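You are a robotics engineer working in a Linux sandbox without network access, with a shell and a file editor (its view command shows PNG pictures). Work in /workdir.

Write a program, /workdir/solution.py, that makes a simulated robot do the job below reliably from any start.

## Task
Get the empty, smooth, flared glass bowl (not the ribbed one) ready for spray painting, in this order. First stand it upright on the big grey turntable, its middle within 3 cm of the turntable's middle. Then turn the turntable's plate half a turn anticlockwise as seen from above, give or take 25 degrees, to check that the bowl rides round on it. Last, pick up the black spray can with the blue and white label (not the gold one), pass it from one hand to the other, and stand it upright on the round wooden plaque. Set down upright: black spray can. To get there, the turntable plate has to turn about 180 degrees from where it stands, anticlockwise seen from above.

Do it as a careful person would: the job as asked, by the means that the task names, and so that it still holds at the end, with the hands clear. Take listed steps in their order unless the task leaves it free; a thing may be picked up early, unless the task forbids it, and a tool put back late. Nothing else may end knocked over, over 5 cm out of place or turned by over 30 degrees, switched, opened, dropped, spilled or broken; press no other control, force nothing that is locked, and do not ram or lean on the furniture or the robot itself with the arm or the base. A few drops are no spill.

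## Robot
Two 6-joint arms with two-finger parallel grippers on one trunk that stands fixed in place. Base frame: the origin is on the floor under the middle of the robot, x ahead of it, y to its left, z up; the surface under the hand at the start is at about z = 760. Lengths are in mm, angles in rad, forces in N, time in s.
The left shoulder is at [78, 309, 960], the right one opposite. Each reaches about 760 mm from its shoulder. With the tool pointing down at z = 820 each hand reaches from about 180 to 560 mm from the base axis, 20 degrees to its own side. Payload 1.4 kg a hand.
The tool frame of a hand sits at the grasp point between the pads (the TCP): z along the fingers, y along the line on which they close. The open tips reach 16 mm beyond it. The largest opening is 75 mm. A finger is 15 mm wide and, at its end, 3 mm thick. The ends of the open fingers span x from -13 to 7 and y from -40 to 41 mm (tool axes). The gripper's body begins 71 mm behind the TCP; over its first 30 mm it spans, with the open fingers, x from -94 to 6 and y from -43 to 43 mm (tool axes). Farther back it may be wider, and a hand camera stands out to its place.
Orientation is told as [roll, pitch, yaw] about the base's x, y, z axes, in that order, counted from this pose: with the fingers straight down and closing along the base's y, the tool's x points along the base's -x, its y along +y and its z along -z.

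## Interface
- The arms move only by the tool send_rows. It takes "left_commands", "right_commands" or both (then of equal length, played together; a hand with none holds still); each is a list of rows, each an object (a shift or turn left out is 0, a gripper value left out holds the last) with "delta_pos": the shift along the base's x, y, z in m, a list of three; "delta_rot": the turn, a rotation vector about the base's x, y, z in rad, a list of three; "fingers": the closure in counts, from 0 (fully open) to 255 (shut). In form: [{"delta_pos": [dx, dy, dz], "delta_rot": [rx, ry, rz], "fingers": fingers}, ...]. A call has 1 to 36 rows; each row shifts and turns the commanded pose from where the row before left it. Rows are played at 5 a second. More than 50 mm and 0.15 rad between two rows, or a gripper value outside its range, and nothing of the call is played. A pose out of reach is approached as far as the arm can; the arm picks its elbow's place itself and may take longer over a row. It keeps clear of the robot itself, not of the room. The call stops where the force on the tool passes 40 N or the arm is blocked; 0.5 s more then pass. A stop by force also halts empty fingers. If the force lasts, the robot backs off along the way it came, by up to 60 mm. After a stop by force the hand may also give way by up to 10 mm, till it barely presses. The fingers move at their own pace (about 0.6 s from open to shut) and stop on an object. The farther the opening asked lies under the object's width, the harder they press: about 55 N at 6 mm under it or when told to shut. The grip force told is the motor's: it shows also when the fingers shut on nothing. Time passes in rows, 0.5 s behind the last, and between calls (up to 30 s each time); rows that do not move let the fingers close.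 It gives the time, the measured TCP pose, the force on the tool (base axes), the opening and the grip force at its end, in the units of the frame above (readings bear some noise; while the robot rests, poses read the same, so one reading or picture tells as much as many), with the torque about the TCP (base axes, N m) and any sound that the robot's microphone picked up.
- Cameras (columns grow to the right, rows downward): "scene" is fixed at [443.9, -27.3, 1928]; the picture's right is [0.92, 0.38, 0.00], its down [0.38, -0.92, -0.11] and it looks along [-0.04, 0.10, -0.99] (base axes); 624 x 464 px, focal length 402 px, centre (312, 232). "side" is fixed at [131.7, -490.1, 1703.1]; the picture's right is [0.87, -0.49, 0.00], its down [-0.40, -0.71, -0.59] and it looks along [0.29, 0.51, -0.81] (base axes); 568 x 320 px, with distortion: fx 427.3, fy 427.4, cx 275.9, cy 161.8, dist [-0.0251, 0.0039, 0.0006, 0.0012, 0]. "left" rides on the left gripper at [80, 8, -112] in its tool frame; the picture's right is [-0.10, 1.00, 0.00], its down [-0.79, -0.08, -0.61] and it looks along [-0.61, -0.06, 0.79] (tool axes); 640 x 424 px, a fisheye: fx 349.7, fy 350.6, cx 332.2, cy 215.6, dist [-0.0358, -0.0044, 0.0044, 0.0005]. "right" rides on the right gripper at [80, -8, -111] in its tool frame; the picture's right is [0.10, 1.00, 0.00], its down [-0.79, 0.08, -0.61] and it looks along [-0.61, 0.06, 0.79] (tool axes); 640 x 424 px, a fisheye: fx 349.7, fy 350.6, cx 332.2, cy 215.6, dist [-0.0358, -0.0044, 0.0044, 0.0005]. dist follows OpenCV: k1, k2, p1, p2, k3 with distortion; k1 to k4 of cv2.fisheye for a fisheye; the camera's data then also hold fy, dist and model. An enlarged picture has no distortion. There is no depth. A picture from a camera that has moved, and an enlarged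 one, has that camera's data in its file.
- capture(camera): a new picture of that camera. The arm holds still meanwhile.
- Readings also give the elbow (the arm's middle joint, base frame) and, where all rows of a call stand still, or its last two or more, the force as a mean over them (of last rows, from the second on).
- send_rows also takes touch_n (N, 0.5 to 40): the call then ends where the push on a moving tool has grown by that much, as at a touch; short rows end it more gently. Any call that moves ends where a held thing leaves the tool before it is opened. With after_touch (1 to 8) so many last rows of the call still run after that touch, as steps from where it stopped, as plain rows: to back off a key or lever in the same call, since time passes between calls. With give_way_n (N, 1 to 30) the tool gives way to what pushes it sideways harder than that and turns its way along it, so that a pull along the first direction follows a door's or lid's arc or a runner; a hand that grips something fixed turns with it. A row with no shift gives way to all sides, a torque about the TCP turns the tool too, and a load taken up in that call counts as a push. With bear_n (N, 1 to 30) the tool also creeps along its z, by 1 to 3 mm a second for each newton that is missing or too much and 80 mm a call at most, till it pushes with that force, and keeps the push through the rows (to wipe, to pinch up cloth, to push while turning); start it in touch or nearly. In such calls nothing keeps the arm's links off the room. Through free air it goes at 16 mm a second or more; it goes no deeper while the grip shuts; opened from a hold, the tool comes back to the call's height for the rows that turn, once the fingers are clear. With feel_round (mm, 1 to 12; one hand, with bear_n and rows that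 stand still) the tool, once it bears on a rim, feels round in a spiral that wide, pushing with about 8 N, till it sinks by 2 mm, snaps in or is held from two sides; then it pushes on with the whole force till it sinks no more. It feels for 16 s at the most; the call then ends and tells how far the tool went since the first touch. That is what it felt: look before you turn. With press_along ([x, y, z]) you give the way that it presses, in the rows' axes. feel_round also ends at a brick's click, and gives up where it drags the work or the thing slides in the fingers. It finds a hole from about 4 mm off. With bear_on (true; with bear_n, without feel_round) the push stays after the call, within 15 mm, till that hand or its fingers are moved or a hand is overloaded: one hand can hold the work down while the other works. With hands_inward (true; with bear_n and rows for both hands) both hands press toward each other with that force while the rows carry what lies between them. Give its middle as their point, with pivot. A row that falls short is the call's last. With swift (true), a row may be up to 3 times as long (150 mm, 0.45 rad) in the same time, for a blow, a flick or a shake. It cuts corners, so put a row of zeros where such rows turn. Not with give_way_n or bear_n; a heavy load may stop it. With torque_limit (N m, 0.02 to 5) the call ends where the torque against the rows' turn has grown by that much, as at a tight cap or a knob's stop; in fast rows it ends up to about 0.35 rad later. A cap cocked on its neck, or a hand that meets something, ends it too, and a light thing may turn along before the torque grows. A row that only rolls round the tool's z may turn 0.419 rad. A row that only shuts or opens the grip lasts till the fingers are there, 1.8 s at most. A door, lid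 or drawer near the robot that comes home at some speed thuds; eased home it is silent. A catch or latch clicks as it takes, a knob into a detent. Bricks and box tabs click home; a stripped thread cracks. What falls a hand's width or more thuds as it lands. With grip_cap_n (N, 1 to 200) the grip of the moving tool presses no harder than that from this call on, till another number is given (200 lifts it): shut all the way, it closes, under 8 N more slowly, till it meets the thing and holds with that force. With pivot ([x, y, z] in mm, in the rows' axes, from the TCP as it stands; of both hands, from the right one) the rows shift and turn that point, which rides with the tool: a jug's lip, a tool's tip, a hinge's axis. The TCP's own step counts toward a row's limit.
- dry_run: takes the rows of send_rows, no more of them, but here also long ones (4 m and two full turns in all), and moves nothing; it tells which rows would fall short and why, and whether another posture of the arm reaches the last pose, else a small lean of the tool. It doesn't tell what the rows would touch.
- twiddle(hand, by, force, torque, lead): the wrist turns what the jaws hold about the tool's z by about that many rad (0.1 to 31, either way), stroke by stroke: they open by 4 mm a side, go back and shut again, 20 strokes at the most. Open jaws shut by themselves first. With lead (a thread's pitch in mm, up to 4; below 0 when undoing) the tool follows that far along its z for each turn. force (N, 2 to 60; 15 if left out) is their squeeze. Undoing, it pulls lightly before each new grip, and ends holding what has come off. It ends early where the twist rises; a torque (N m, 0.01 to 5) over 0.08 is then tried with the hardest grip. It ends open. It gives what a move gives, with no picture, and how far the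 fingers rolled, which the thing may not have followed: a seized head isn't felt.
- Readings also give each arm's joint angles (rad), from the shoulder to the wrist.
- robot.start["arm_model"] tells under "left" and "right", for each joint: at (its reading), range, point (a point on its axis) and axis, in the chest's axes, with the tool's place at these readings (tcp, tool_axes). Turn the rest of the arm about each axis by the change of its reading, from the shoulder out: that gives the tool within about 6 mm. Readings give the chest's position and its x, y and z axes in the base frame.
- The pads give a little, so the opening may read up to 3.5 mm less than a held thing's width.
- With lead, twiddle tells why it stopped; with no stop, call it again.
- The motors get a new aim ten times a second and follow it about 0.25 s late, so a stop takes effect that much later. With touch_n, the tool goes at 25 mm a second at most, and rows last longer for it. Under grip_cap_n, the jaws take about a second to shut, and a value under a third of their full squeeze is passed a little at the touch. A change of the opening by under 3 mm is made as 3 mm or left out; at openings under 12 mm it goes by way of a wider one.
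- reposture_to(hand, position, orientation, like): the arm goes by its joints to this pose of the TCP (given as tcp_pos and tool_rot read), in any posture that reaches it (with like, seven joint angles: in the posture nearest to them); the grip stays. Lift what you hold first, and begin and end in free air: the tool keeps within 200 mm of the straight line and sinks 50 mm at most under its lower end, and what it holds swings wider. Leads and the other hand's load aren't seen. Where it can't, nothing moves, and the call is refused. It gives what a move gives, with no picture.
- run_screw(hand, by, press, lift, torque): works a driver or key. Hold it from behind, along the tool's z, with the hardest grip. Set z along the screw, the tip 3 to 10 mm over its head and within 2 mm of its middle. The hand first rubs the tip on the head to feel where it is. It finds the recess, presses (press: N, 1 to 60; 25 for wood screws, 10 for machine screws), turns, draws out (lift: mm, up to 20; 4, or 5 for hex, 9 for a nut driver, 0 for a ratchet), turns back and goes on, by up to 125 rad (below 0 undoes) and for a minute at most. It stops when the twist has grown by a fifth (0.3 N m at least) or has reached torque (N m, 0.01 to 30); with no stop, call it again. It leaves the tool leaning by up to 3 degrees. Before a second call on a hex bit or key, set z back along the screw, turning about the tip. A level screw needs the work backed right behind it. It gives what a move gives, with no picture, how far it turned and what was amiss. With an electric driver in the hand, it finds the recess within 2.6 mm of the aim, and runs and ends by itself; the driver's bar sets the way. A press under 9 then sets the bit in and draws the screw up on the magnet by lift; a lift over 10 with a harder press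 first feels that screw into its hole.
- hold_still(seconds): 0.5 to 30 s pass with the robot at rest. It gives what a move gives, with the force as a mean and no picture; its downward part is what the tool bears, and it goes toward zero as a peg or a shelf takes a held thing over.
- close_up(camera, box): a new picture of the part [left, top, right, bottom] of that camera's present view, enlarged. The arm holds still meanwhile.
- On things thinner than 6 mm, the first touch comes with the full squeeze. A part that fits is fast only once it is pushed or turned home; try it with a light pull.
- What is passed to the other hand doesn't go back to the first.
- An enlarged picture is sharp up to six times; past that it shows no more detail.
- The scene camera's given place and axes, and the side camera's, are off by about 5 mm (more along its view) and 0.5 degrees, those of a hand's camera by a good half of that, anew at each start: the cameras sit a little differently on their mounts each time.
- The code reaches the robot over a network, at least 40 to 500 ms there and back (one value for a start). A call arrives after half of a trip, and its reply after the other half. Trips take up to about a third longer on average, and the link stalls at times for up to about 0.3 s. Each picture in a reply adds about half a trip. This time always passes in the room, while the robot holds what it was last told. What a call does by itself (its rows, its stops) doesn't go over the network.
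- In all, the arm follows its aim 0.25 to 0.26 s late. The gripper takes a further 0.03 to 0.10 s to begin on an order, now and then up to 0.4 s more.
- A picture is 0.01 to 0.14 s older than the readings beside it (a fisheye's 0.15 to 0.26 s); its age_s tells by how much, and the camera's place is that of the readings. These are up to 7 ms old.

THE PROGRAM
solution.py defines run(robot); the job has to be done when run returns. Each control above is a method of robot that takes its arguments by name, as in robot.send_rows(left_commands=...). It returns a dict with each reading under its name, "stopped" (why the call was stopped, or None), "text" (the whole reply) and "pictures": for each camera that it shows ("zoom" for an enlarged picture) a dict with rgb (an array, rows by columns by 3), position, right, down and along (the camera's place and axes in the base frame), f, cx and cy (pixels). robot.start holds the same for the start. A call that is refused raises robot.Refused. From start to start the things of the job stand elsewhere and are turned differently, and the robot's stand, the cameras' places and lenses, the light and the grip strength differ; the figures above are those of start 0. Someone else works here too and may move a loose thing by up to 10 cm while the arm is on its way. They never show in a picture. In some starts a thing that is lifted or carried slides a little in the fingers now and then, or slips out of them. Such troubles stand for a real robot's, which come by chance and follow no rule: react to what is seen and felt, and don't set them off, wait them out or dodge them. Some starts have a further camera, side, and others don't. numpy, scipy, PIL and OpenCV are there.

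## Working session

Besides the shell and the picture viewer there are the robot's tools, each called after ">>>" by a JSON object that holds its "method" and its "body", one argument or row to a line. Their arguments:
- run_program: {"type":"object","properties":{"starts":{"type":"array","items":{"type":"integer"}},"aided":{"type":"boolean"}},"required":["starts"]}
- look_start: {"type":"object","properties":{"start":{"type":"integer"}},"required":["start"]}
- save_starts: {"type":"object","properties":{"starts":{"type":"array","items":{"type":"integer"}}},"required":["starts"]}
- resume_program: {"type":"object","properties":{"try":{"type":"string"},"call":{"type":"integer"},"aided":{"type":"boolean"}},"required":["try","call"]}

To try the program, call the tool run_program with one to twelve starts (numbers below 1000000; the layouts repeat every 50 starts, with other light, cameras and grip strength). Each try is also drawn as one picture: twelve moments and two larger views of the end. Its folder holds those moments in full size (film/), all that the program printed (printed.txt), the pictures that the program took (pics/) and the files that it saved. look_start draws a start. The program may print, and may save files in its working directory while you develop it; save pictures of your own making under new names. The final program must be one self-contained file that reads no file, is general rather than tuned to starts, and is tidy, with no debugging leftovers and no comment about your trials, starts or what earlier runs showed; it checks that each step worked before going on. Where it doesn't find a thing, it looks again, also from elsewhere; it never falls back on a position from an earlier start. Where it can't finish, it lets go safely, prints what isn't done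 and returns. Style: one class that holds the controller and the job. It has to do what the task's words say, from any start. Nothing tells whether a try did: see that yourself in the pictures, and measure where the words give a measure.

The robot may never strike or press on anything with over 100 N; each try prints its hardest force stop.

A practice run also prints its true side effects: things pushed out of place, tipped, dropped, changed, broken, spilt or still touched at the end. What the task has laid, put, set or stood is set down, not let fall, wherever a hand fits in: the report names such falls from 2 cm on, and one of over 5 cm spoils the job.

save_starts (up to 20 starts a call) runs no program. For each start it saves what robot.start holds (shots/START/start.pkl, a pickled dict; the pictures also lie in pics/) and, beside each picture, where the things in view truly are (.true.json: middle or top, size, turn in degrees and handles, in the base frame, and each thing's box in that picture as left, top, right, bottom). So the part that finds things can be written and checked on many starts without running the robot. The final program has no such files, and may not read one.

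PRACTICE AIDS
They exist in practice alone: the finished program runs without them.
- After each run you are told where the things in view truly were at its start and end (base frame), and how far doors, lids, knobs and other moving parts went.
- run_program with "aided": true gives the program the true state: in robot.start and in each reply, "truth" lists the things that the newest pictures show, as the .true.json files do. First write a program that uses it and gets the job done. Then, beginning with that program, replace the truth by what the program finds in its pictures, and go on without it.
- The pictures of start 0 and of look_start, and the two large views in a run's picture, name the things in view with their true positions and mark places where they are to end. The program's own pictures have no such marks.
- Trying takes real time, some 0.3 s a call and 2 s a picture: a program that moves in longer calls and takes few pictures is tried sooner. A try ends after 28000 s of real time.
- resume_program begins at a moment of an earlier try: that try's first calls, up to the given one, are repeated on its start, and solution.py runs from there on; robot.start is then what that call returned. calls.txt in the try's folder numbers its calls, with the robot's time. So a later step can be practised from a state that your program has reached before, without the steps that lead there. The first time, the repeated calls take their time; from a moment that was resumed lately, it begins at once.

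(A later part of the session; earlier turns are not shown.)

```bash
cd /workdir; ls; ls runs; ls dev dev/src; wc -l dev/src/*.py; grep -v '   [lr] ' runs/010_start2/log.txt | head -150
```

```text
dev
pics
runs
shots
solution.py
start0
tmp
003_start1
004_start1
005_start1
006_start14
006_start29
006_start8
007_start10
007_start12
007_start2
007_start27
007_start4
007_start7
008_start2
009_start2
009_start29
010_start2
dev:
build.py
h_collect.py
h_probe.py
hook.py
lib.py
mont.py
p2.py
p3.py
p4.py
probe_base.py
src
summary.py
t1.py
t10.py
t11.py
t12.py
t13.py
t14.py
t15.py
t16.py
t17.py
t18.py
t19.py
t2.py
t3.py
t4.py
t5.py
t6.py
t7.py
t8.py
t9.py
vis.py

dev/src:
00_head.py
10_kin.py
20_move.py
30_vision.py
40_scene.py
45_survey.py
50_plan.py
60_job.py
  142 dev/src/00_head.py
  250 dev/src/10_kin.py
  107 dev/src/20_move.py
  253 dev/src/30_vision.py
   99 dev/src/40_scene.py
   71 dev/src/45_survey.py
  149 dev/src/50_plan.py
  231 dev/src/60_job.py
 1302 total
#2 t5 SURVEY
#6 t16 INSPECT plate sup 0.96 at [ 576.9 -140.   786. ] | vs true [-1.1  2.  -0. ] tilt 0.0/None z0
#7 t16 INSPECT plaque sup 0.79 at [393.   70.9 760. ] | vs true [-2.   1.9  0. ] tilt 0.0/0 z760.0
#8 t16 INSPECT bowl sup 0.84 at [610.6 129.5 760. ] | vs true [-2.4  2.5  0. ] tilt 0.0/0 z760.0
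#9 t16 INSPECT can sup 0.74 at [408.5 218.5 760. ] | vs true [-2.5  0.5  0.5] tilt 0.0/0 z760.0 dyaw -0
#10 t16 CALIBRATE left
#13 t29 SIGHT left None sup 0.66 change [-4.6  0.1  0.5] [-2.3  0.9  0.4] err [-4.5  0.1  0.5] [-2.3  0.9  0.4] 
#16 t36 SIGHT left None sup 0.66 change [-2.1  0.2  2.1] [ 0.  -0.4  0.5] err [-5.1 -1.8  1.3] [-2.  -0.7  1.4] 
#17 t43 CALIBRATE right
#20 t50 SIGHT right None sup 0.74 change [ 0.5  3.  -9.5] [-2.8  1.8 -0.3] err [ 0.3  2.9 -9. ] [-2.8  1.8 -0.3] 
#23 t60 SIGHT right None sup 0.71 change [-2.  -2.7 -2. ] [ 0.  -0.4  0.4] err [ 0.4 -5.9 -7.3] [-2.2 -0.8 -1.3] 
#24 t68 TURN 0.0 true 0.0 left 3
#24 t68 PLACE_BOWL
#24 t68 TAKE right bowl [-61.5 -50.2  81. ]z[ 4.4  4.4 -7.9]
#28 t78 SIGHT right bowl sup 0.71 change [1.1 0.5 2.4] [-0.5  0.4 -0. ] err [ 1.  -1.9 -8.8] [-2.4  1.5 -1.8] | vs true [-2.4  2.5  0. ] tilt 0.0/0 z760.0
#31 t83 SIGHT right bowl sup 0.71 change [ 1.1 -0.   0.2] [-0.5  1.3 -0.1] err [ 1.9 -2.1 -8.9] [-2.9  2.8 -1.8] | vs true [-2.4  2.5  0. ] tilt 0.0/0 z760.0
#36 t91 SIGHT right bowl sup 0.81 change [-0.6 -0.6 -0. ] [ 0.4 -0.5  0. ] err [ 1.4 -3.  -9.6] [-2.5  2.4 -1.8] | vs true [-2.4  2.5  0. ] tilt 0.0/0 z760.0
#38 t96 LIFT right
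#43 t103 LOAD right bowl sup 0.87 change [ 3.2  3.5 -1.4] [ 1.3 -0.4  0. ] | vs true [2.2 2.5 1.5] tilt 1.1/1 z779.0
#44 t105 DELIVER right plate
#44 t105 BRING right [ 576.9 -140.   786. ]z[ 0.  0. 10.]
#47 t112 SIGHT right plate sup 0.71 change [-2.   7.8  6.2] [-1.  -0.2  0.3] err [-4.5  8.1 -2.5] [-2.5  2.4 -1.3] | vs true [-1.1  2.  -0. ] tilt 0.0/None z0
#47 t112 SET_DOWN right 
#49 t114 LOAD right bowl sup 0.83 change [-1.4 -1.6  1. ] [-0.3  0.1  0. ] | vs true [-3.5  7.5  3.3] tilt 1.5/1 z809.0
#53 t122 LET_GO right
#57 t133 SURVEY
#60 t138 INSPECT plate sup 0.96 at [ 576.9 -139.9  786. ] | vs true [-1.1  2.1 -0. ] tilt 0.0/None z0
#61 t138 INSPECT plaque sup 0.79 at [393.   70.9 760. ] | vs true [-2.   1.9  0. ] tilt 0.0/0 z760.0
#62 t138 INSPECT bowl sup 0.78 at [ 580.  -144.3  786. ] | vs true [-1.   2.7  0. ] tilt 0.0/0 z786.0
#63 t138 INSPECT can sup 0.72 at [408.5 218.6 760. ] | vs true [-2.5  0.6  0.5] tilt 0.0/0 z760.0 dyaw -0
#64 t138 TURN 1.1 true 1.1 left 2
#64 t138 TURN_PLATE
#68 t155 SIGHT right plate sup 0.72 change [1.4 1.1 3.3] [ 0.6 -0.2  0. ] err [-1.4 -1.4 -3.7] [-1.3  1.1 -1.8] | vs true [-1.1  2.1 -0. ] tilt 0.0/None z0
#75 t181 SURVEY
#78 t188 INSPECT plate sup 0.98 at [ 576.9 -139.8  786. ] | vs true [-1.1  2.2 -0. ] tilt 0.0/None z0
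#79 t188 INSPECT plaque sup 0.79 at [393.   70.9 760. ] | vs true [-2.   1.9  0. ] tilt 0.0/0 z760.0
#80 t188 INSPECT bowl sup 0.75 at [ 581.7 -137.2  786. ] | vs true [-0.3  1.8  0. ] tilt 0.0/0 z786.0
#81 t188 INSPECT can sup 0.73 at [408.5 218.7 760. ] | vs true [-2.5  0.7  0.5] tilt 0.0/0 z760.0 dyaw -1
#82 t188 TURN 88.5 true 88.6 left 2
#82 t188 TURN_PLATE
#86 t206 SIGHT right plate sup 0.76 change [-0.1 -0.1 -0.3] [-0.1 -0.1 -0. ] err [-1.5 -1.4 -3.8] [-1.4  1.  -1.8] | vs true [-1.1  2.2 -0. ] tilt 0.0/None z0
#93 t232 SURVEY
#96 t239 INSPECT plate sup 0.98 at [ 576.9 -139.9  786. ] | vs true [-1.1  2.1 -0. ] tilt 0.0/None z0
#97 t239 INSPECT plaque sup 0.79 at [393.   70.8 760. ] | vs true [-2.   1.8  0. ] tilt 0.0/0 z760.0
#98 t239 INSPECT bowl sup 0.77 at [ 574.7 -135.2  786. ] | vs true [-1.3  1.8  0. ] tilt 0.0/0 z786.0
#99 t239 INSPECT can sup 0.74 at [408.5 218.5 760. ] | vs true [-2.5  0.5  0.5] tilt 0.0/0 z760.0 dyaw -0
#100 t239 TURN 175.3 true 175.9 left 1
#100 t239 MOVE_CAN
#100 t239 TAKE left can [  2.3   0.  217.1]z[-6.4  0.  -7.7]
#103 t254 SIGHT left can sup 0.82 change [-1.5  4.8  0.8] [-0.7 -1.2  0.1] err [-6.4  2.7  3.7] [-2.6 -1.1  1.2] | vs true [-2.5  0.5  0.5] tilt 0.0/0 z760.0 dyaw -0
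#107 t259 SIGHT left can sup 0.86 change [-0.1 -0.6 -0.3] [-0.2 -0.2  0. ] err [-6.5  2.2  3.6] [-2.9 -1.2  1. ] | vs true [-2.5  0.5  0.5] tilt 0.0/0 z760.0 dyaw -0
#110 t264 SIGHT left can sup 0.83 change [ 0.7 -0.8 -0.2] [ 0.   0.1 -0. ] err [-5.7  1.7  3.6] [-2.8 -1.1  0.9] | vs true [-2.5  0.5  0.5] tilt 0.0/0 z760.0 dyaw -0
#111 t267 LIFT left
#116 t275 LOAD left can sup 0.91 change [-0.2  0.6  0.3] [ 0.1 -0.1  0.1] | vs true [-2.7  1.3  1.3] tilt 0.5/1 z789.0 dyaw -0
#116 t275 BRING left [290. -40. 760.]z[ 0.  0. 10.]
#119 t283 LOAD left can sup 0.81 change [ 0.2 -0.6  0. ] [-0.3 -0.  -3.3] | vs true [-0.4  1.6  6.4] tilt 2.2/2 z775.0 dyaw -4
#120 t285 TAKE right can [  6.8  -1.8 125. ]z[ 9.1 -2.4 -3.4]
#124 t295 SIGHT right can sup 0.78 change [ 7.6 -4.6  3.5] [ 0.6 -0.1 -0.6] err [ 3.8  2.3 -1.4] [-2.   2.4  0. ] | vs true [-0.2  2.1  5.9] tilt 0.4/1 z780.0 dyaw -4
#128 t301 SIGHT right can sup 0.65 change [ 0.   0.7 -0.6] [-0.2  0.3  0.1] err [ 4.6  2.9 -3.8] [-2.4  2.5 -0.4] | vs true [0.8 2.1 5.9] tilt 0.4/1 z780.0 dyaw -4
#131 t306 SIGHT right can sup 0.48 change [-0.5 -0.7  2.1] [0.6 1.7 0.2] err [ 4.9  2.8 -3.5] [-1.9  4.1 -0.6] | vs true [0.8 2.1 5.9] tilt 0.4/1 z780.0 dyaw -4
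#143 t332 LOAD right can sup 0.60 change [ 0.7 -4.3  0. ] [-1.5 -0.1  0.5] | vs true [1.  0.2 6.6] tilt 1.4/1 z779.0 dyaw -4
#144 t334 DELIVER right plaque
#144 t334 BRING right [393.   70.8 772. ]z[ 0.  0. 10.]
#144 t334 SAY Setback: there is no clear way for the right arm.
#147 t342 LOAD right can sup 0.58 change [-1.5 -1.9  0.4] [-0.6  0.6  3.4] | vs true [-0.  -0.4  6.7] tilt 1.7/1 z780.0 dyaw -1
#147 t342 BRING right [290. -60. 760.]z[ 0.  0. 10.]
#148 t344 SET_DOWN right 
#150 t345 LOAD right can sup 0.65 change [-3.7 -2.  -0.5] [-0.7  1.1 -2. ] | vs true [ 0.1 -2.5  6. ] tilt 3.4/1 z781.0 dyaw -3
#153 t352 LET_GO right
#157 t362 SURVEY
#160 t368 INSPECT plate sup 0.96 at [ 576.8 -139.9  786. ] | vs true [-1.2  2.1 -0. ] tilt 0.0/None z0
#161 t368 INSPECT plaque sup 0.77 at [393.   70.9 760. ] | vs true [-2.   1.9  0. ] tilt 0.0/0 z760.0
#162 t368 INSPECT bowl sup 0.73 at [ 574.8 -135.   786. ] | vs true [-1.2  2.   0. ] tilt 0.0/0 z786.0
#163 t368 INSPECT can sup 0.72 at [300.7 -65.7 760. ] | vs true [-0.3  0.3  0.5] tilt 0.0/0 z760.0 dyaw 0
#164 t368 INSPECT can sup 0.15 at [587.4 280.6 760. ] | vs true [286.4 346.6   0.5] tilt 0.0/0 z760.0 dyaw -138
#165 t368 TURN 175.3 true 175.9 left 1
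#165 t368 MOVE_CAN
#165 t368 TAKE right can [ -1.9   0.  216.7]z[ 7.7  0.  -6.4]
#168 t383 SIGHT right can sup 0.83 change [ 1.5 -5.6 -1.4] [ 0.7 -0.8 -0.1] err [-0.4 -6.7 -6.6] [-1.6  1.5 -1.1] | vs true [-0.3  0.3  0.5] tilt 0.0/0 z760.0 dyaw 0
#172 t389 SIGHT right can sup 0.76 change [ 0.   0.7 -0.3] [ 0.1  0.  -0.1] err [ 0.2 -6.2 -7.1] [-1.6  1.4 -1.2] | vs true [-0.3  0.3  0.5] tilt 0.0/0 z760.0 dyaw 0
#175 t394 SIGHT right can sup 0.83 change [ 0.1  0.4 -0.2] [-0.1 -0.   0. ] err [ 1.  -5.8 -7.5] [-1.8  1.3 -1.3] | vs true [-0.3  0.3  0.5] tilt 0.0/0 z760.0 dyaw 0
#176 t397 LIFT right
#181 t404 LOAD right can sup 0.89 change [-0.1 -2.3 -0.1] [-0.7 -0.2  0.6] | vs true [ 0.8 -0.3  0.8] tilt 1.2/1 z787.0 dyaw 1
#181 t404 DELIVER right plaque
#181 t404 BRING right [393.   70.9 772. ]z[ 0.  0. 10.]
#184 t411 SIGHT right plaque sup 0.00 change [0.  0.  0.1] [ 0. -0.  0.] err [ 0.9 -3.  -8.9] [-2.5  1.3 -1.4] | vs true [-2.   1.9  0. ] tilt 0.0/0 z760.0
#186 t411 INSPECT plaque sup 0.79 at [394.1  69.8 760. ] | vs true [-0.9  0.8  0. ] tilt 0.0/0 z760.0
#186 t411 SET_DOWN right 
#188 t414 LOAD right can sup 0.88 change [-0.8 -0.4 -0.2] [-0.2  0.4  2.8] | vs true [-1.1  1.8  1.8] tilt 2.3/1 z795.0 dyaw 4
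#192 t421 LET_GO right
#196 t431 SURVEY
#199 t438 INSPECT plate sup 0.99 at [ 576.9 -139.9  786. ] | vs true [-1.1  2.1 -0. ] tilt 0.0/None z0
#200 t438 INSPECT plaque sup 0.54 at [393.1  70.5 760. ] | vs true [-1.9  1.5  0. ] tilt 0.0/0 z760.0
#201 t438 INSPECT plaque sup 0.23 at [  83.9 -493.7  760. ] | vs true [-311.1 -562.7   -0. ] tilt 0.0/0 z760.0
#202 t438 INSPECT plaque sup 0.30 at [862.7 793.6 760. ] | vs true [467.7 724.6  -0. ] tilt 0.0/0 z760.0
#211 t471 INSPECT bowl sup 0.78 at [ 574.7 -135.2  786. ] | vs true [-1.3  1.8  0. ] tilt 0.0/0 z786.0
#212 t471 INSPECT can sup 0.82 at [388.3  72.5 772. ] | vs true [-1.7  0.5 -0.5] tilt 0.0/0 z772.0 dyaw 1
#213 t471 TURN 175.6 true 175.9 left 0
#213 t471 SAY Done.
```

```bash
cd /workdir; cat dev/src/00_head.py dev/src/10_kin.py dev/src/20_move.py
```

```text
"""Stands the flared glass bowl on the turntable, turns the plate half a turn, then passes the
black spray can from hand to hand and stands it on the wooden plaque.

Lengths are in mm and angles in rad. A pose is a 4 x 4 matrix in the base frame. A thing's pose
has its origin in the middle of its foot and z along its axis.
"""
import itertools

import cv2
import numpy as np
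from numpy import pi, radians
from numpy.linalg import inv, norm
from scipy.ndimage import maximum_filter
from scipy.sparse.csgraph import dijkstra
from scipy.spatial.distance import cdist
from scipy.spatial.transform import Rotation

# The robot.
SIDE = {"left": 1.0, "right": -1.0}
OTHER = {"left": "right", "right": "left"}
UPPER_ARM, FOREARM, FOREARM_BEND = 264.0, 252.2, 0.2402
WRIST, HAND, TCP_OFFSET = 73.8, 166.4, 44.1
JOINT_LOW = np.array([-2.58, -1.53, 0.42, -1.536, -1.45, -2.059])
JOINT_HIGH = np.array([2.58, 2.05, 3.05, 1.536, 1.45, 2.059])
SLAB_MIDDLE, SLAB_HALF = np.array([41.5, 0.0, 826.5]), np.array([121.5, 430.0, 33.5])
FINGERS_DOWN = np.diag([-1.0, 1.0, -1.0, 1.0])
OPEN_GAP = 75.0
COMPLIANCE = np.array([10.0, 10.5, 9.0, 78.0, 80.0, 70.0]) * 1e-6  # rad per N mm
FRICTION = np.array([3.0, 8.0, 5.0, 4.0, 4.0, 4.0]) * 1e-3  # the lead at which a joint starts to move

# The things.
TABLE = 760.0
PLATE_TOP, PLATE_R = 786.0, 119.0
PLAQUE_TOP, PLAQUE_R = 772.0, 60.0
BOWL_R, BOWL_H, BOWL_LEAN = 88.5, 92.5, radians(38)
RIBBED_R, RIBBED_H = 104.0, 87.0
CAN_R, CAN_H, CAN_SHOULDER, CAN_LABEL = 33.0, 227.0, 171.0, 165.0
HEAD_X, HEAD_Y, HEAD_FOOT = (-31.0, 19.0), 17.0, 211.0
WORK = ("plate", "plaque", "bowl", "can")

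# The handling.
WEIGHT = {"bowl": 4.5, "can": 3.5}
CENTRE_HEIGHT = {"bowl": 40.0, "can": 105.0}
PRESS = 4.0
CARRY_HEIGHT = {"bowl": 24.0, "can": 30.0}
OPENING = {"bowl": 56.0, "can": OPEN_GAP}
STANDOFF = {"bowl": 75.0, "can": 60.0}
TURNS = np.arange(24) * pi / 12

UP = np.array([0.0, 0.0, 1.0])


def unit(v):
    return v / (norm(v, axis=-1, keepdims=True) + 1e-12)


def wrap(angle):
    return (angle + pi) % (2 * pi) - pi


def vec(*parts):
    return np.stack(np.broadcast_arrays(*parts), -1).astype(float)


def pose(place=(0, 0, 0), turn=(0, 0, 0)):
    """Poses from places and rotation vectors."""
    place, turn = np.broadcast_arrays(np.asarray(place, float), np.asarray(turn, float))
    T = np.zeros(place.shape[:-1] + (4, 4))
    T[..., :3, :3] = Rotation.from_rotvec(turn.reshape(-1, 3).copy()).as_matrix().reshape(T[..., :3, :3].shape)
    T[..., :3, 3], T[..., 3, 3] = place, 1
    return T


def spin(angle):
    return pose(turn=vec(0, 0, angle))


def tool(place, heading, tilt, roll):
    """A tool pose that leans from straight down toward a heading and rolls about its fingers."""
    return pose(place) @ spin(heading) @ pose(turn=vec(0, -tilt, 0)) @ FINGERS_DOWN @ spin(roll)


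def carry(T, points):
    """Points given in the frames T, in the base frame."""
    return np.asarray(points, float) @ np.swapaxes(T[..., :3, :3], -1, -2) + T[..., None, :3, 3]


def nudge(T, twist):
    """T shifted by twist[:3] and turned about its own origin by twist[3:], in base axes."""
    twist = np.asarray(twist, float)
    moved = pose(turn=twist[..., 3:]) @ T
    moved[..., :3, 3] = T[..., :3, 3] + twist[..., :3]
    return moved


def between(A, B):
    """The twist that nudges A to B."""
    R = B[..., :3, :3] @ np.swapaxes(A[..., :3, :3], -1, -2)
    turn = Rotation.from_matrix(R.reshape(-1, 3, 3)).as_rotvec().reshape(R.shape[:-1])
    return np.concatenate([B[..., :3, 3] - A[..., :3, 3], turn], -1)


def raised(T, height):
    return pose(vec(0, 0, height)) @ T


def backed(T, distance):
    return T @ pose(vec(0, 0, -distance))


def lean(T):
    return float(np.arccos(np.clip(T[2, 2], -1, 1)))


def heading_of(T):
    return np.arctan2(T[..., 1, 0], T[..., 0, 0])


class Setback(Exception):
    """A step did not go as planned: look again and start it over."""


class Job:
    """The controller and the job."""

    def __init__(self, robot):
        self.robot = robot
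        self.now = robot.start
        self.rng = np.random.default_rng(0)
        self.command = {hand: self.reading(hand) for hand in SIDE}
        self.sightings = {hand: [] for hand in SIDE}
        self.mount = {}
        self.things = {}
        self.held = {hand: None for hand in SIDE}
        self.slab = SLAB_MIDDLE.copy()
        self.clutter = []
        self.engaged = {hand: None for hand in SIDE}
        self.burden = {hand: 0.0 for hand in SIDE}
        self.overview = self.first_tick = self.giver = self.receiver = None
        self.turned = 0.0
        self.rounds = 9

    # ------------------------------------------------------------------ the arms

    @staticmethod
    def chain(hand, joints):
        """The tool pose, and a point on each joint's axis with that axis."""
        yaw, shoulder, elbow, pitch, swing, roll = np.moveaxis(np.asarray(joints, float), -1, 0)
        out, across = vec(np.cos(yaw), np.sin(yaw), 0), vec(-np.sin(yaw), np.cos(yaw), 0)

        def link(angle):
            return np.sin(angle)[..., None] * out + np.cos(angle)[..., None] * UP

        base = np.array([60.0, 300 * SIDE[hand], 960.0]) + 0 * out
        at_shoulder = base + 20 * out
        at_elbow = at_shoulder + UPPER_ARM * link(shoulder)
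        at_wrist = at_elbow + FOREARM * link(shoulder + elbow - FOREARM_BEND)
        ahead, hinge = link(shoulder + elbow + pitch), link(shoulder + elbow + pitch + pi / 2)
        at_hand = at_wrist + WRIST * ahead
        z = np.cos(swing)[..., None] * ahead + np.sin(swing)[..., None] * across
        x = np.cos(roll)[..., None] * hinge + np.sin(roll)[..., None] * np.cross(z, hinge)
        T = np.zeros(yaw.shape + (4, 4))
        T[..., :3, :] = np.stack([x, np.cross(z, x), z, at_hand + HAND * z + TCP_OFFSET * x], -1)
        T[..., 3, 3] = 1
        points = np.stack([base, at_shoulder, at_elbow, at_wrist, at_hand, at_hand], -2)
        return T, points, np.stack([UP + 0 * out, across, across, across, -hinge, z], -2)

    @staticmethod
    def joints(hand, T):
        """The joint angles for tool poses; the elbow's is under its range where they are too far."""
        x, z = T[..., :3, 0], T[..., :3, 2]
        centre = T[..., :3, 3] - HAND * z - TCP_OFFSET * x - [60.0, 300 * SIDE[hand], 960.0]
        yaw = np.arctan2(centre[..., 1], centre[..., 0])
        c, s = np.cos(yaw), np.sin(yaw)
        swing = np.arcsin(np.clip(c * z[..., 1] - s * z[..., 0], -1, 1))
        total = (np.arctan2(c * z[..., 0] + s * z[..., 1], z[..., 2]) + 0.5) % (2 * pi) - 0.5
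        u = norm(centre[..., :2], axis=-1) - 20 - WRIST * np.sin(total)
        v = centre[..., 2] - WRIST * np.cos(total)
        cosine = (u * u + v * v - UPPER_ARM ** 2 - FOREARM ** 2) / (2 * UPPER_ARM * FOREARM)
        bend = np.arccos(np.clip(cosine, -1, 1))
        shoulder = np.arctan2(u, v) - np.arctan2(FOREARM * np.sin(bend), UPPER_ARM + FOREARM * np.cos(bend))
        elbow = bend + FOREARM_BEND
        hinge = vec(np.cos(total) * c, np.cos(total) * s, -np.sin(total))
        roll = np.arctan2((x * np.cross(z, hinge)).sum(-1), (x * hinge).sum(-1))
        return vec(yaw, shoulder, elbow, total - shoulder - elbow, swing, roll)

    def reading(self, hand):
        turn = Rotation.from_euler("xyz", self.now[hand + "_tool_rot"]).as_rotvec()
        return pose(self.now[hand + "_tcp_pos"], turn) @ FINGERS_DOWN

    def gap(self, hand):
        return self.now[hand + "_grip_width"]

    def error_basis(self, hand, joints):
        """How joint offsets and a shift of the scene's frame, one sigma each, move the tool."""
        T, points, axes = self.chain(hand, joints)
        by_joint = np.concatenate([np.cross(axes, T[..., None, :3, 3] - points), axes], -1)
        by_joint = np.swapaxes(by_joint, -1, -2) * radians([1.0, 2.5, 3.0, 4.0, 2.0, 2.5])
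        by_frame = np.broadcast_to(np.eye(6)[:, :3] * [9, 9, 4], by_joint.shape[:-1] + (3,))
        return np.concatenate([by_joint, by_frame], -1)

    def error(self, hand, read, with_spread=False):
        """The twist from tool poses as read to the true ones: a Gaussian process over the sightings."""
        joints = self.joints(hand, read).reshape(-1, 6)

        def covariance(a, b):
            shared = np.einsum("aik,bjk->aibj", self.error_basis(hand, a), self.error_basis(hand, b))
            apart = cdist(a * [2, 2, 2, 1, 1, 0.5], b * [2, 2, 2, 1, 1, 0.5], "sqeuclidean")
            local = np.einsum("ab,ij->aibj", np.exp(-apart / 1.5), np.diag([4.0] * 3 + [0.012] * 3) ** 2)
            return (shared + local).reshape(6 * len(a), 6 * len(b))

        twist = np.zeros(joints.size)
        spread = covariance(joints, joints) if with_spread else None
        if self.sightings[hand]:
            seen, twists, noises = map(np.array, zip(*self.sightings[hand]))
            among = covariance(seen, seen)
            for i, noise in enumerate(noises):
                stale = np.diag([2.5] * 3 + [0.006] * 3) ** 2 * (i < len(noises) - 1)
                among[6 * i:6 * i + 6, 6 * i:6 * i + 6] += noise + stale
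            cross = covariance(joints, seen)
            twist = cross @ np.linalg.solve(among, twists.ravel())
            if with_spread:
                spread -= cross @ np.linalg.solve(among, cross.T)
        twist = twist.reshape(read.shape[:-2] + (6,))
        return (twist, spread) if with_spread else twist

    def where(self, hand):
        """The best guess of the tool's true pose."""
        read = self.reading(hand)
        return nudge(read, self.error(hand, read))

    def as_read(self, hand, T):
        """What the readings show when the tool truly is at T."""
        read = T
        for _ in range(2):
            read = nudge(T, -self.error(hand, read))
        return read

    # ------------------------------------------------------------------ room to move

    @staticmethod
    def gripper_balls(gap):
        """The gripper as balls (x, y, z, radius) in the tool frame."""
        finger = np.array([(0, 1.5, 12, 5), (-3, 3, 3, 7), (-1, 5, -9, 7), (-14, 5, -8, 7), (-3, 9, -24, 10),
                           (-18, 9, -22, 10), (-32, 9, -24, 9), (-6, 15, -43, 14), (-28, 15, -42, 14),
                           (-52, 14, -46, 13), (-6, 17, -58, 14), (-32, 17, -58, 14), (-58, 15, -60, 14),
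                           (-84, 13, -60, 14)]) + [0, gap / 2, 0, 0]
        palm = [(x, y, -76, 15) for x in (-8, -32, -56, -84) for y in (-33, -11, 11, 33)]
        body = [(-84, 0, -98, 18)] + [(-44, 0, z, 32) for z in (-105, -135, -165, -190)]
        camera = [(5, 0, -123, 10), (30, 0, -123, 10), (55, 0, -123, 12), (88, 0, -122, 22)]
        return np.vstack([finger, finger * [1, -1, 1, 1], palm, body, camera])

    @staticmethod
    def thing_balls(name):
        """A thing that is carried, as balls in its own frame."""
        def hoop(radius, height, size, count):
            turns = np.arange(count) * 2 * pi / count
            return vec(radius * np.cos(turns), radius * np.sin(turns), height, size)

        if name == "can":
            return np.vstack([vec(0, 0, [33, 60, 90, 120, 150, 171, 200], CAN_R), hoop(24, 9, 9, 8)])
        return np.vstack([hoop(28, 12, 12, 8), hoop(45, 55, 22, 10), hoop(73, 80, 20, 12)])

    def balls(self, hand, T, gap=OPEN_GAP, load=None):
        """Middles and radii of the balls that cover an arm at the tool poses T, with its load."""
        _, points, axes = self.chain(hand, self.joints(hand, T))
        shoulder, elbow, wrist, centre = (points[..., i, :] for i in (1, 2, 3, 4))
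        above = np.cross(wrist - elbow, axes[..., 2, :]) / FOREARM
        arm = [(centre + 62 * axes[..., 4, :], 44), ((centre + wrist) / 2 + 30 * axes[..., 4, :], 42), (wrist, 46)]
        arm += [(elbow + t * (wrist - elbow) + k * above, r) for t, k, r in
                ((0, 0, 48), (0.1, 35, 46), (0.3, 40, 38), (0.48, 32, 36), (0.66, 22, 36), (0.84, 10, 38))]
        arm += [(shoulder + t * (elbow - shoulder), 38) for t in (0.15, 0.35, 0.55, 0.75)]
        local = self.gripper_balls(gap)
        if load:
            thing = self.thing_balls(load[0])
            local = np.vstack([local, np.c_[carry(load[1], thing[:, :3]), thing[:, 3]]])
        middles = np.concatenate([carry(T, local[:, :3]), np.stack([p for p, _ in arm], -2)], -2)
        return middles, np.r_[local[:, 3], [r for _, r in arm]]

    def posts(self, ignore=()):
        """What stands on the table, as upright cylinders (x, y, radius, bottom, top)."""
        shapes = {"plate": [(PLATE_R + 1, -26, 0)], "plaque": [(PLAQUE_R, 0, 12)],
                  "bowl": [(52, 0, 32), (68, 32, 62), (80, 62, 80), (91, 80, 94)],
                  "ribbed": [(85, 0, 40), (RIBBED_R + 4, 40, 90)], "can": [(CAN_R, 0, CAN_H)]}
        posts = list(self.clutter)
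        carried = [load[0] for load in self.held.values() if load]
        for name, T in self.things.items():
            if name in ignore or name in carried:
                continue
            if name == "can" and lean(T) > 0.5:
                posts += [(x, y, CAN_R + 3, TABLE, z + CAN_R) for x, y, z in carry(T, self.thing_balls(name)[:7, :3])]
            else:
                posts += [(T[0, 3], T[1, 3], r, T[2, 3] + low, T[2, 3] + high) for r, low, high in shapes[name]]
        return posts

    def clearance(self, middles, radii, ignore=()):
        """How far balls are from the table, the robot's stand and the things on the table."""
        x, y, z = np.moveaxis(middles, -1, 0)
        apart = np.minimum(norm(np.maximum(np.abs(middles - self.slab) - SLAB_HALF, 0), axis=-1), np.hypot(x, y) - 50)
        if "table" not in ignore:
            apart = np.minimum(apart, z - TABLE)
        for px, py, r, low, high in self.posts(ignore):
            out, over = np.hypot(x - px, y - py) - r, np.maximum(z - high, low - z)
            apart = np.minimum(apart, np.hypot(np.maximum(out, 0), np.maximum(over, 0)))
        return (apart - radii).min(-1)

    def leeway(self, hand, T):
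        """How far tool poses are from the ends of the arm's joints and of its reach, roughly in mm."""
        joints = self.joints(hand, T)
        stretch = (UPPER_ARM + FOREARM) * (0.996 - np.cos((joints[..., 2] - FOREARM_BEND) / 2))
        return np.minimum(200 * np.minimum(joints - JOINT_LOW, JOINT_HIGH - joints).min(-1), stretch)

    def room(self, hand, T, gap=OPEN_GAP, load=None, ignore=()):
        """The room (mm) that tool poses leave to obstacles, the other arm and the joints' ends."""
        flat = T.reshape(-1, 4, 4)
        room = np.full(len(flat), -50.0)
        within = np.flatnonzero((self.leeway(hand, flat) > -30) & (norm(self.chain(hand, self.joints(hand, flat))[0]
                                                                        - flat, axis=(1, 2)) < 25))
        for near in np.array_split(within, len(within) // 1000 + 1)[:len(within)]:
            middles, radii = self.balls(hand, flat[near], gap, load)
            found = np.minimum(self.leeway(hand, self.as_read(hand, flat[near])), self.clearance(middles, radii, ignore))
            camera = len(self.gripper_balls(gap)) - 1
            own = norm(middles[:, -7:] - middles[:, camera, None], axis=-1) - radii[-7:] - radii[camera]
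            found = np.minimum(found, own.min(-1))
            if "arm" not in ignore:
                other = OTHER[hand]
                theirs, sizes = self.balls(other, self.where(other), self.gap(other),
                                           None if "load" in ignore else self.held[other])
                apart = (cdist(middles.reshape(-1, 3), theirs) - sizes).min(-1).reshape(len(middles), -1)
                found = np.minimum(found, (apart - radii).min(-1))
            room[near] = found
        return room.reshape(T.shape[:-2])

    def route(self, hand, start, goal, poses_of, scale, bounds, want, **room):
        """Tool poses along a clear way between two parameter vectors, or None (a lazy roadmap)."""
        ends = np.array([start, goal])
        at_ends = self.room(hand, poses_of(ends), **room)

        def leg(a, b):
            return np.linspace(a, b, int(norm((b - a) * scale) / 14) + 2)

        def clear(points):
            need = np.minimum((at_ends - 3 + 0.2 * cdist(points * scale, ends * scale)).min(-1), want)
            return self.room(hand, poses_of(points), **room) >= need

        if clear(leg(*ends)).all():
            return poses_of(leg(*ends))
        width = self.rng.choice([30, 70, 140, 250], (700, 1)) / scale
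        share = np.clip(self.rng.uniform(-0.3, 1.3, (700, 1)), 0, 1)
        nodes = np.clip(start + share * (goal - start) + width * self.rng.normal(size=width.shape), *bounds)
        nodes = np.vstack([ends, nodes[clear(nodes)][:220]])
        length = cdist(nodes * scale, nodes * scale)
        cost, checked = length + length ** 2 / 1500 + 40, set()
        cost[0, 1] = cost[1, 0] = np.inf
        for _ in range(400):
            before = dijkstra(cost, indices=1, return_predecessors=True)[1]
            if before[0] < 0:
                break
            way = [0]
            while way[-1] != 1:
                way.append(before[way[-1]])
            for a, b in zip(way, way[1:]):
                if (a, b) not in checked and not clear(leg(nodes[a], nodes[b])).all():
                    cost[a, b] = cost[b, a] = np.inf
                    break
                checked.add((a, b))
            else:
                return poses_of(np.vstack([leg(nodes[a], nodes[b]) for a, b in zip(way, way[1:])]))
        return None

    def free_route(self, hand, start, goal, want=28, **room):
        """A way between two tool poses, laid out in the joints' space."""
        return self.route(hand, self.joints(hand, start), self.joints(hand, goal), lambda q: self.chain(hand, q)[0],
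                          np.array([450.0, 450, 350, 220, 200, 110]), (JOINT_LOW, JOINT_HIGH), want, **room)

    def level_route(self, hand, load, start, goal, want=20, **room):
        """A way between two tool poses along which the load is only shifted and turned about the vertical."""
        first, last = start @ load[1], goal @ load[1]
        turn = wrap(heading_of(last) - heading_of(first))
        low = min(first[2, 3], last[2, 3])

        def poses_of(q):
            return pose(q[..., :3]) @ spin(q[..., 3]) @ pose(-first[:3, 3]) @ start

        for angle in (turn, turn - np.copysign(2 * pi, turn))[:1 + (abs(turn) > 1.8)]:
            way = self.route(hand, np.r_[first[:3, 3], 0], np.r_[last[:3, 3], angle], poses_of,
                             np.array([1.0, 1, 2.5, 170]), ([150, -800, low, -7], [900, 800, low + 220, 7]), want,
                             load=load, **room)
            if way is not None:
                return way
        return None


    # ------------------------------------------------------------------ moving

    def send(self, hand, targets, fingers=None):
        """Plays commanded poses as rows; a call that ends early is a setback."""
        rows, poses = [], [self.command[hand]]
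        for target in targets:
            step = between(poses[-1], target)
            count = int(max(norm(step[:3]) / 45, norm(step[3:]) / 0.14)) + 1
            rows += [{"delta_pos": (step[:3] / count / 1000).tolist(), "delta_rot": (step[3:] / count).tolist()}] * count
            poses += list(nudge(poses[-1], np.linspace(0, 1, count + 1)[1:, None] * step))
        if fingers is not None:
            rows[0] = {**rows[0], "fingers": fingers}
        for first in range(0, len(rows), 36):
            try:
                self.now = self.robot.send_rows(**{hand + "_commands": rows[first:first + 36]})
            except self.robot.Refused as refusal:
                raise Setback(f"a move was refused: {refusal}") from None
            trouble = self.now["stopped"] or next((key for key in self.now if "out of reach" in key), None)
            if trouble:
                self.command[hand], self.burden[hand] = self.reading(hand), 0.0
                raise Setback(f"the {hand} arm did not get there: {trouble}")
            self.command[hand] = poses[min(first + 36, len(rows))]

    def sag(self, hand, joints, burden):
        """The lead that the soft joints need to bear so many N of load, or below 0 to press the tips down."""
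        T, points, axes = self.chain(hand, joints)
        load = self.held[hand]
        at = carry(T @ load[1], [CENTRE_HEIGHT[load[0]] * UP]) if load else carry(T, [16 * UP])
        return COMPLIANCE * np.cross(axes, at - points)[..., 2] * np.asarray(burden)[..., None]

    def drive(self, hand, targets, burden=None):
        """Makes the readings pass through these poses, leading the joints by their sag and friction."""
        here = self.joints(hand, self.reading(hand))
        lead = self.joints(hand, self.command[hand]) - here - self.sag(hand, here, self.burden[hand])
        friction = np.clip(lead, -FRICTION, FRICTION)
        burdens = np.linspace(self.burden[hand], self.burden[hand] if burden is None else burden, len(targets) + 1)
        joints = self.joints(hand, targets)
        steps = np.diff(joints, axis=0, prepend=here[None])
        unexplained = (lead - friction) * np.exp(-np.cumsum(norm(steps, axis=1)) / 0.8)[:, None]
        commands = joints + self.sag(hand, joints, burdens[1:]) + unexplained
        for command, step in zip(commands, steps):
            friction = np.clip(friction + 6 * step, -FRICTION, FRICTION)
            command += friction
        self.burden[hand] = burdens[-1]
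        self.send(hand, self.chain(hand, np.clip(commands, JOINT_LOW - 0.04 * (JOINT_LOW > 0), JOINT_HIGH))[0])

    @staticmethod
    def paced(way, speed):
        """The poses of a way, spaced evenly at so many mm a row, with a soft start and end."""
        steps = between(way[:-1], way[1:])
        size = np.maximum(norm(steps[:, :3], axis=-1), 280 * norm(steps[:, 3:], axis=-1)) + 1e-6
        along = np.r_[0, np.cumsum(size)]
        count = int(along[-1] / speed) + 1
        shares = np.r_[0.35, 0.7, np.ones(count), 0.7, 0.45, 0.2] if count > 2 else np.ones(count)
        marks = np.cumsum(shares) / shares.sum() * along[-1]
        i = np.clip(np.searchsorted(along, marks) - 1, 0, len(size) - 1)
        return nudge(way[i], steps[i] * ((marks - along[i]) / size[i])[:, None])

    def follow(self, hand, way, speed):
        """Moves the tool along true poses that begin about where it is."""
        if way is None:
            raise Setback(f"there is no clear way for the {hand} arm")
        self.drive(hand, self.paced(self.as_read(hand, way), speed))

    def travel(self, hand, goal, **room):
        """Moves an empty hand round whatever is in its way."""
        if norm(between(self.reading(hand), self.command[hand]) / ([22] * 3 + [0.07] * 3)) > 1:
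            self.command[hand] = self.reading(hand)
        self.follow(hand, self.free_route(hand, self.where(hand), goal, gap=self.gap(hand), **room), 32)
        if norm(between(self.where(hand), goal)[:3]) > 25:
            raise Setback(f"the {hand} arm is held back")

    def glide(self, hand, goal, speed):
        """Moves the tool straight to a true pose."""
        here = self.where(hand)
        self.follow(hand, nudge(here, np.linspace(0, 1, 8)[:, None] * between(here, goal)), speed)

    def settle(self, hand, goal, within, speed=8, tries=3):
        """Glides to a true pose, again where the tool comes to rest too far off."""
        for _ in range(tries):
            miss = between(self.where(hand), goal)
            if norm(miss[:3]) < within and norm(miss[3:]) < within / 100:
                return
            self.glide(hand, goal, speed)

    def bear(self, hand, burden):
        """Eases to another burden without moving."""
        self.drive(hand, np.repeat(self.reading(hand)[None], 5, 0), burden)

    def pause(self, hand, rows, fingers=None):
        self.send(hand, np.repeat(self.command[hand][None], rows, 0), fingers)

    def set_gap(self, hand, gap):
        if gap == 0 or abs(gap - self.gap(hand)) > 3:
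            self.pause(hand, 5, round(255 * (1 - gap / OPEN_GAP)))

    def rise(self, hand):
        """Lifts a hand from where it starts by leaning the whole arm back."""
        joints = self.joints(hand, self.where(hand)) - np.linspace(0, 0.35, 10)[:, None] * np.eye(6)[1]
        self.follow(hand, self.chain(hand, joints)[0], 25)

    def park(self, hand):
        """Folds an arm out to its side, clear of the table and of the scene camera's view."""
        goal = self.chain(hand, [1.25 * SIDE[hand], -0.35, 1.65, 1.25, 0, 0])[0]
        if norm(self.where(hand)[:3, 3] - goal[:3, 3]) > 40:
            self.travel(hand, goal)
```

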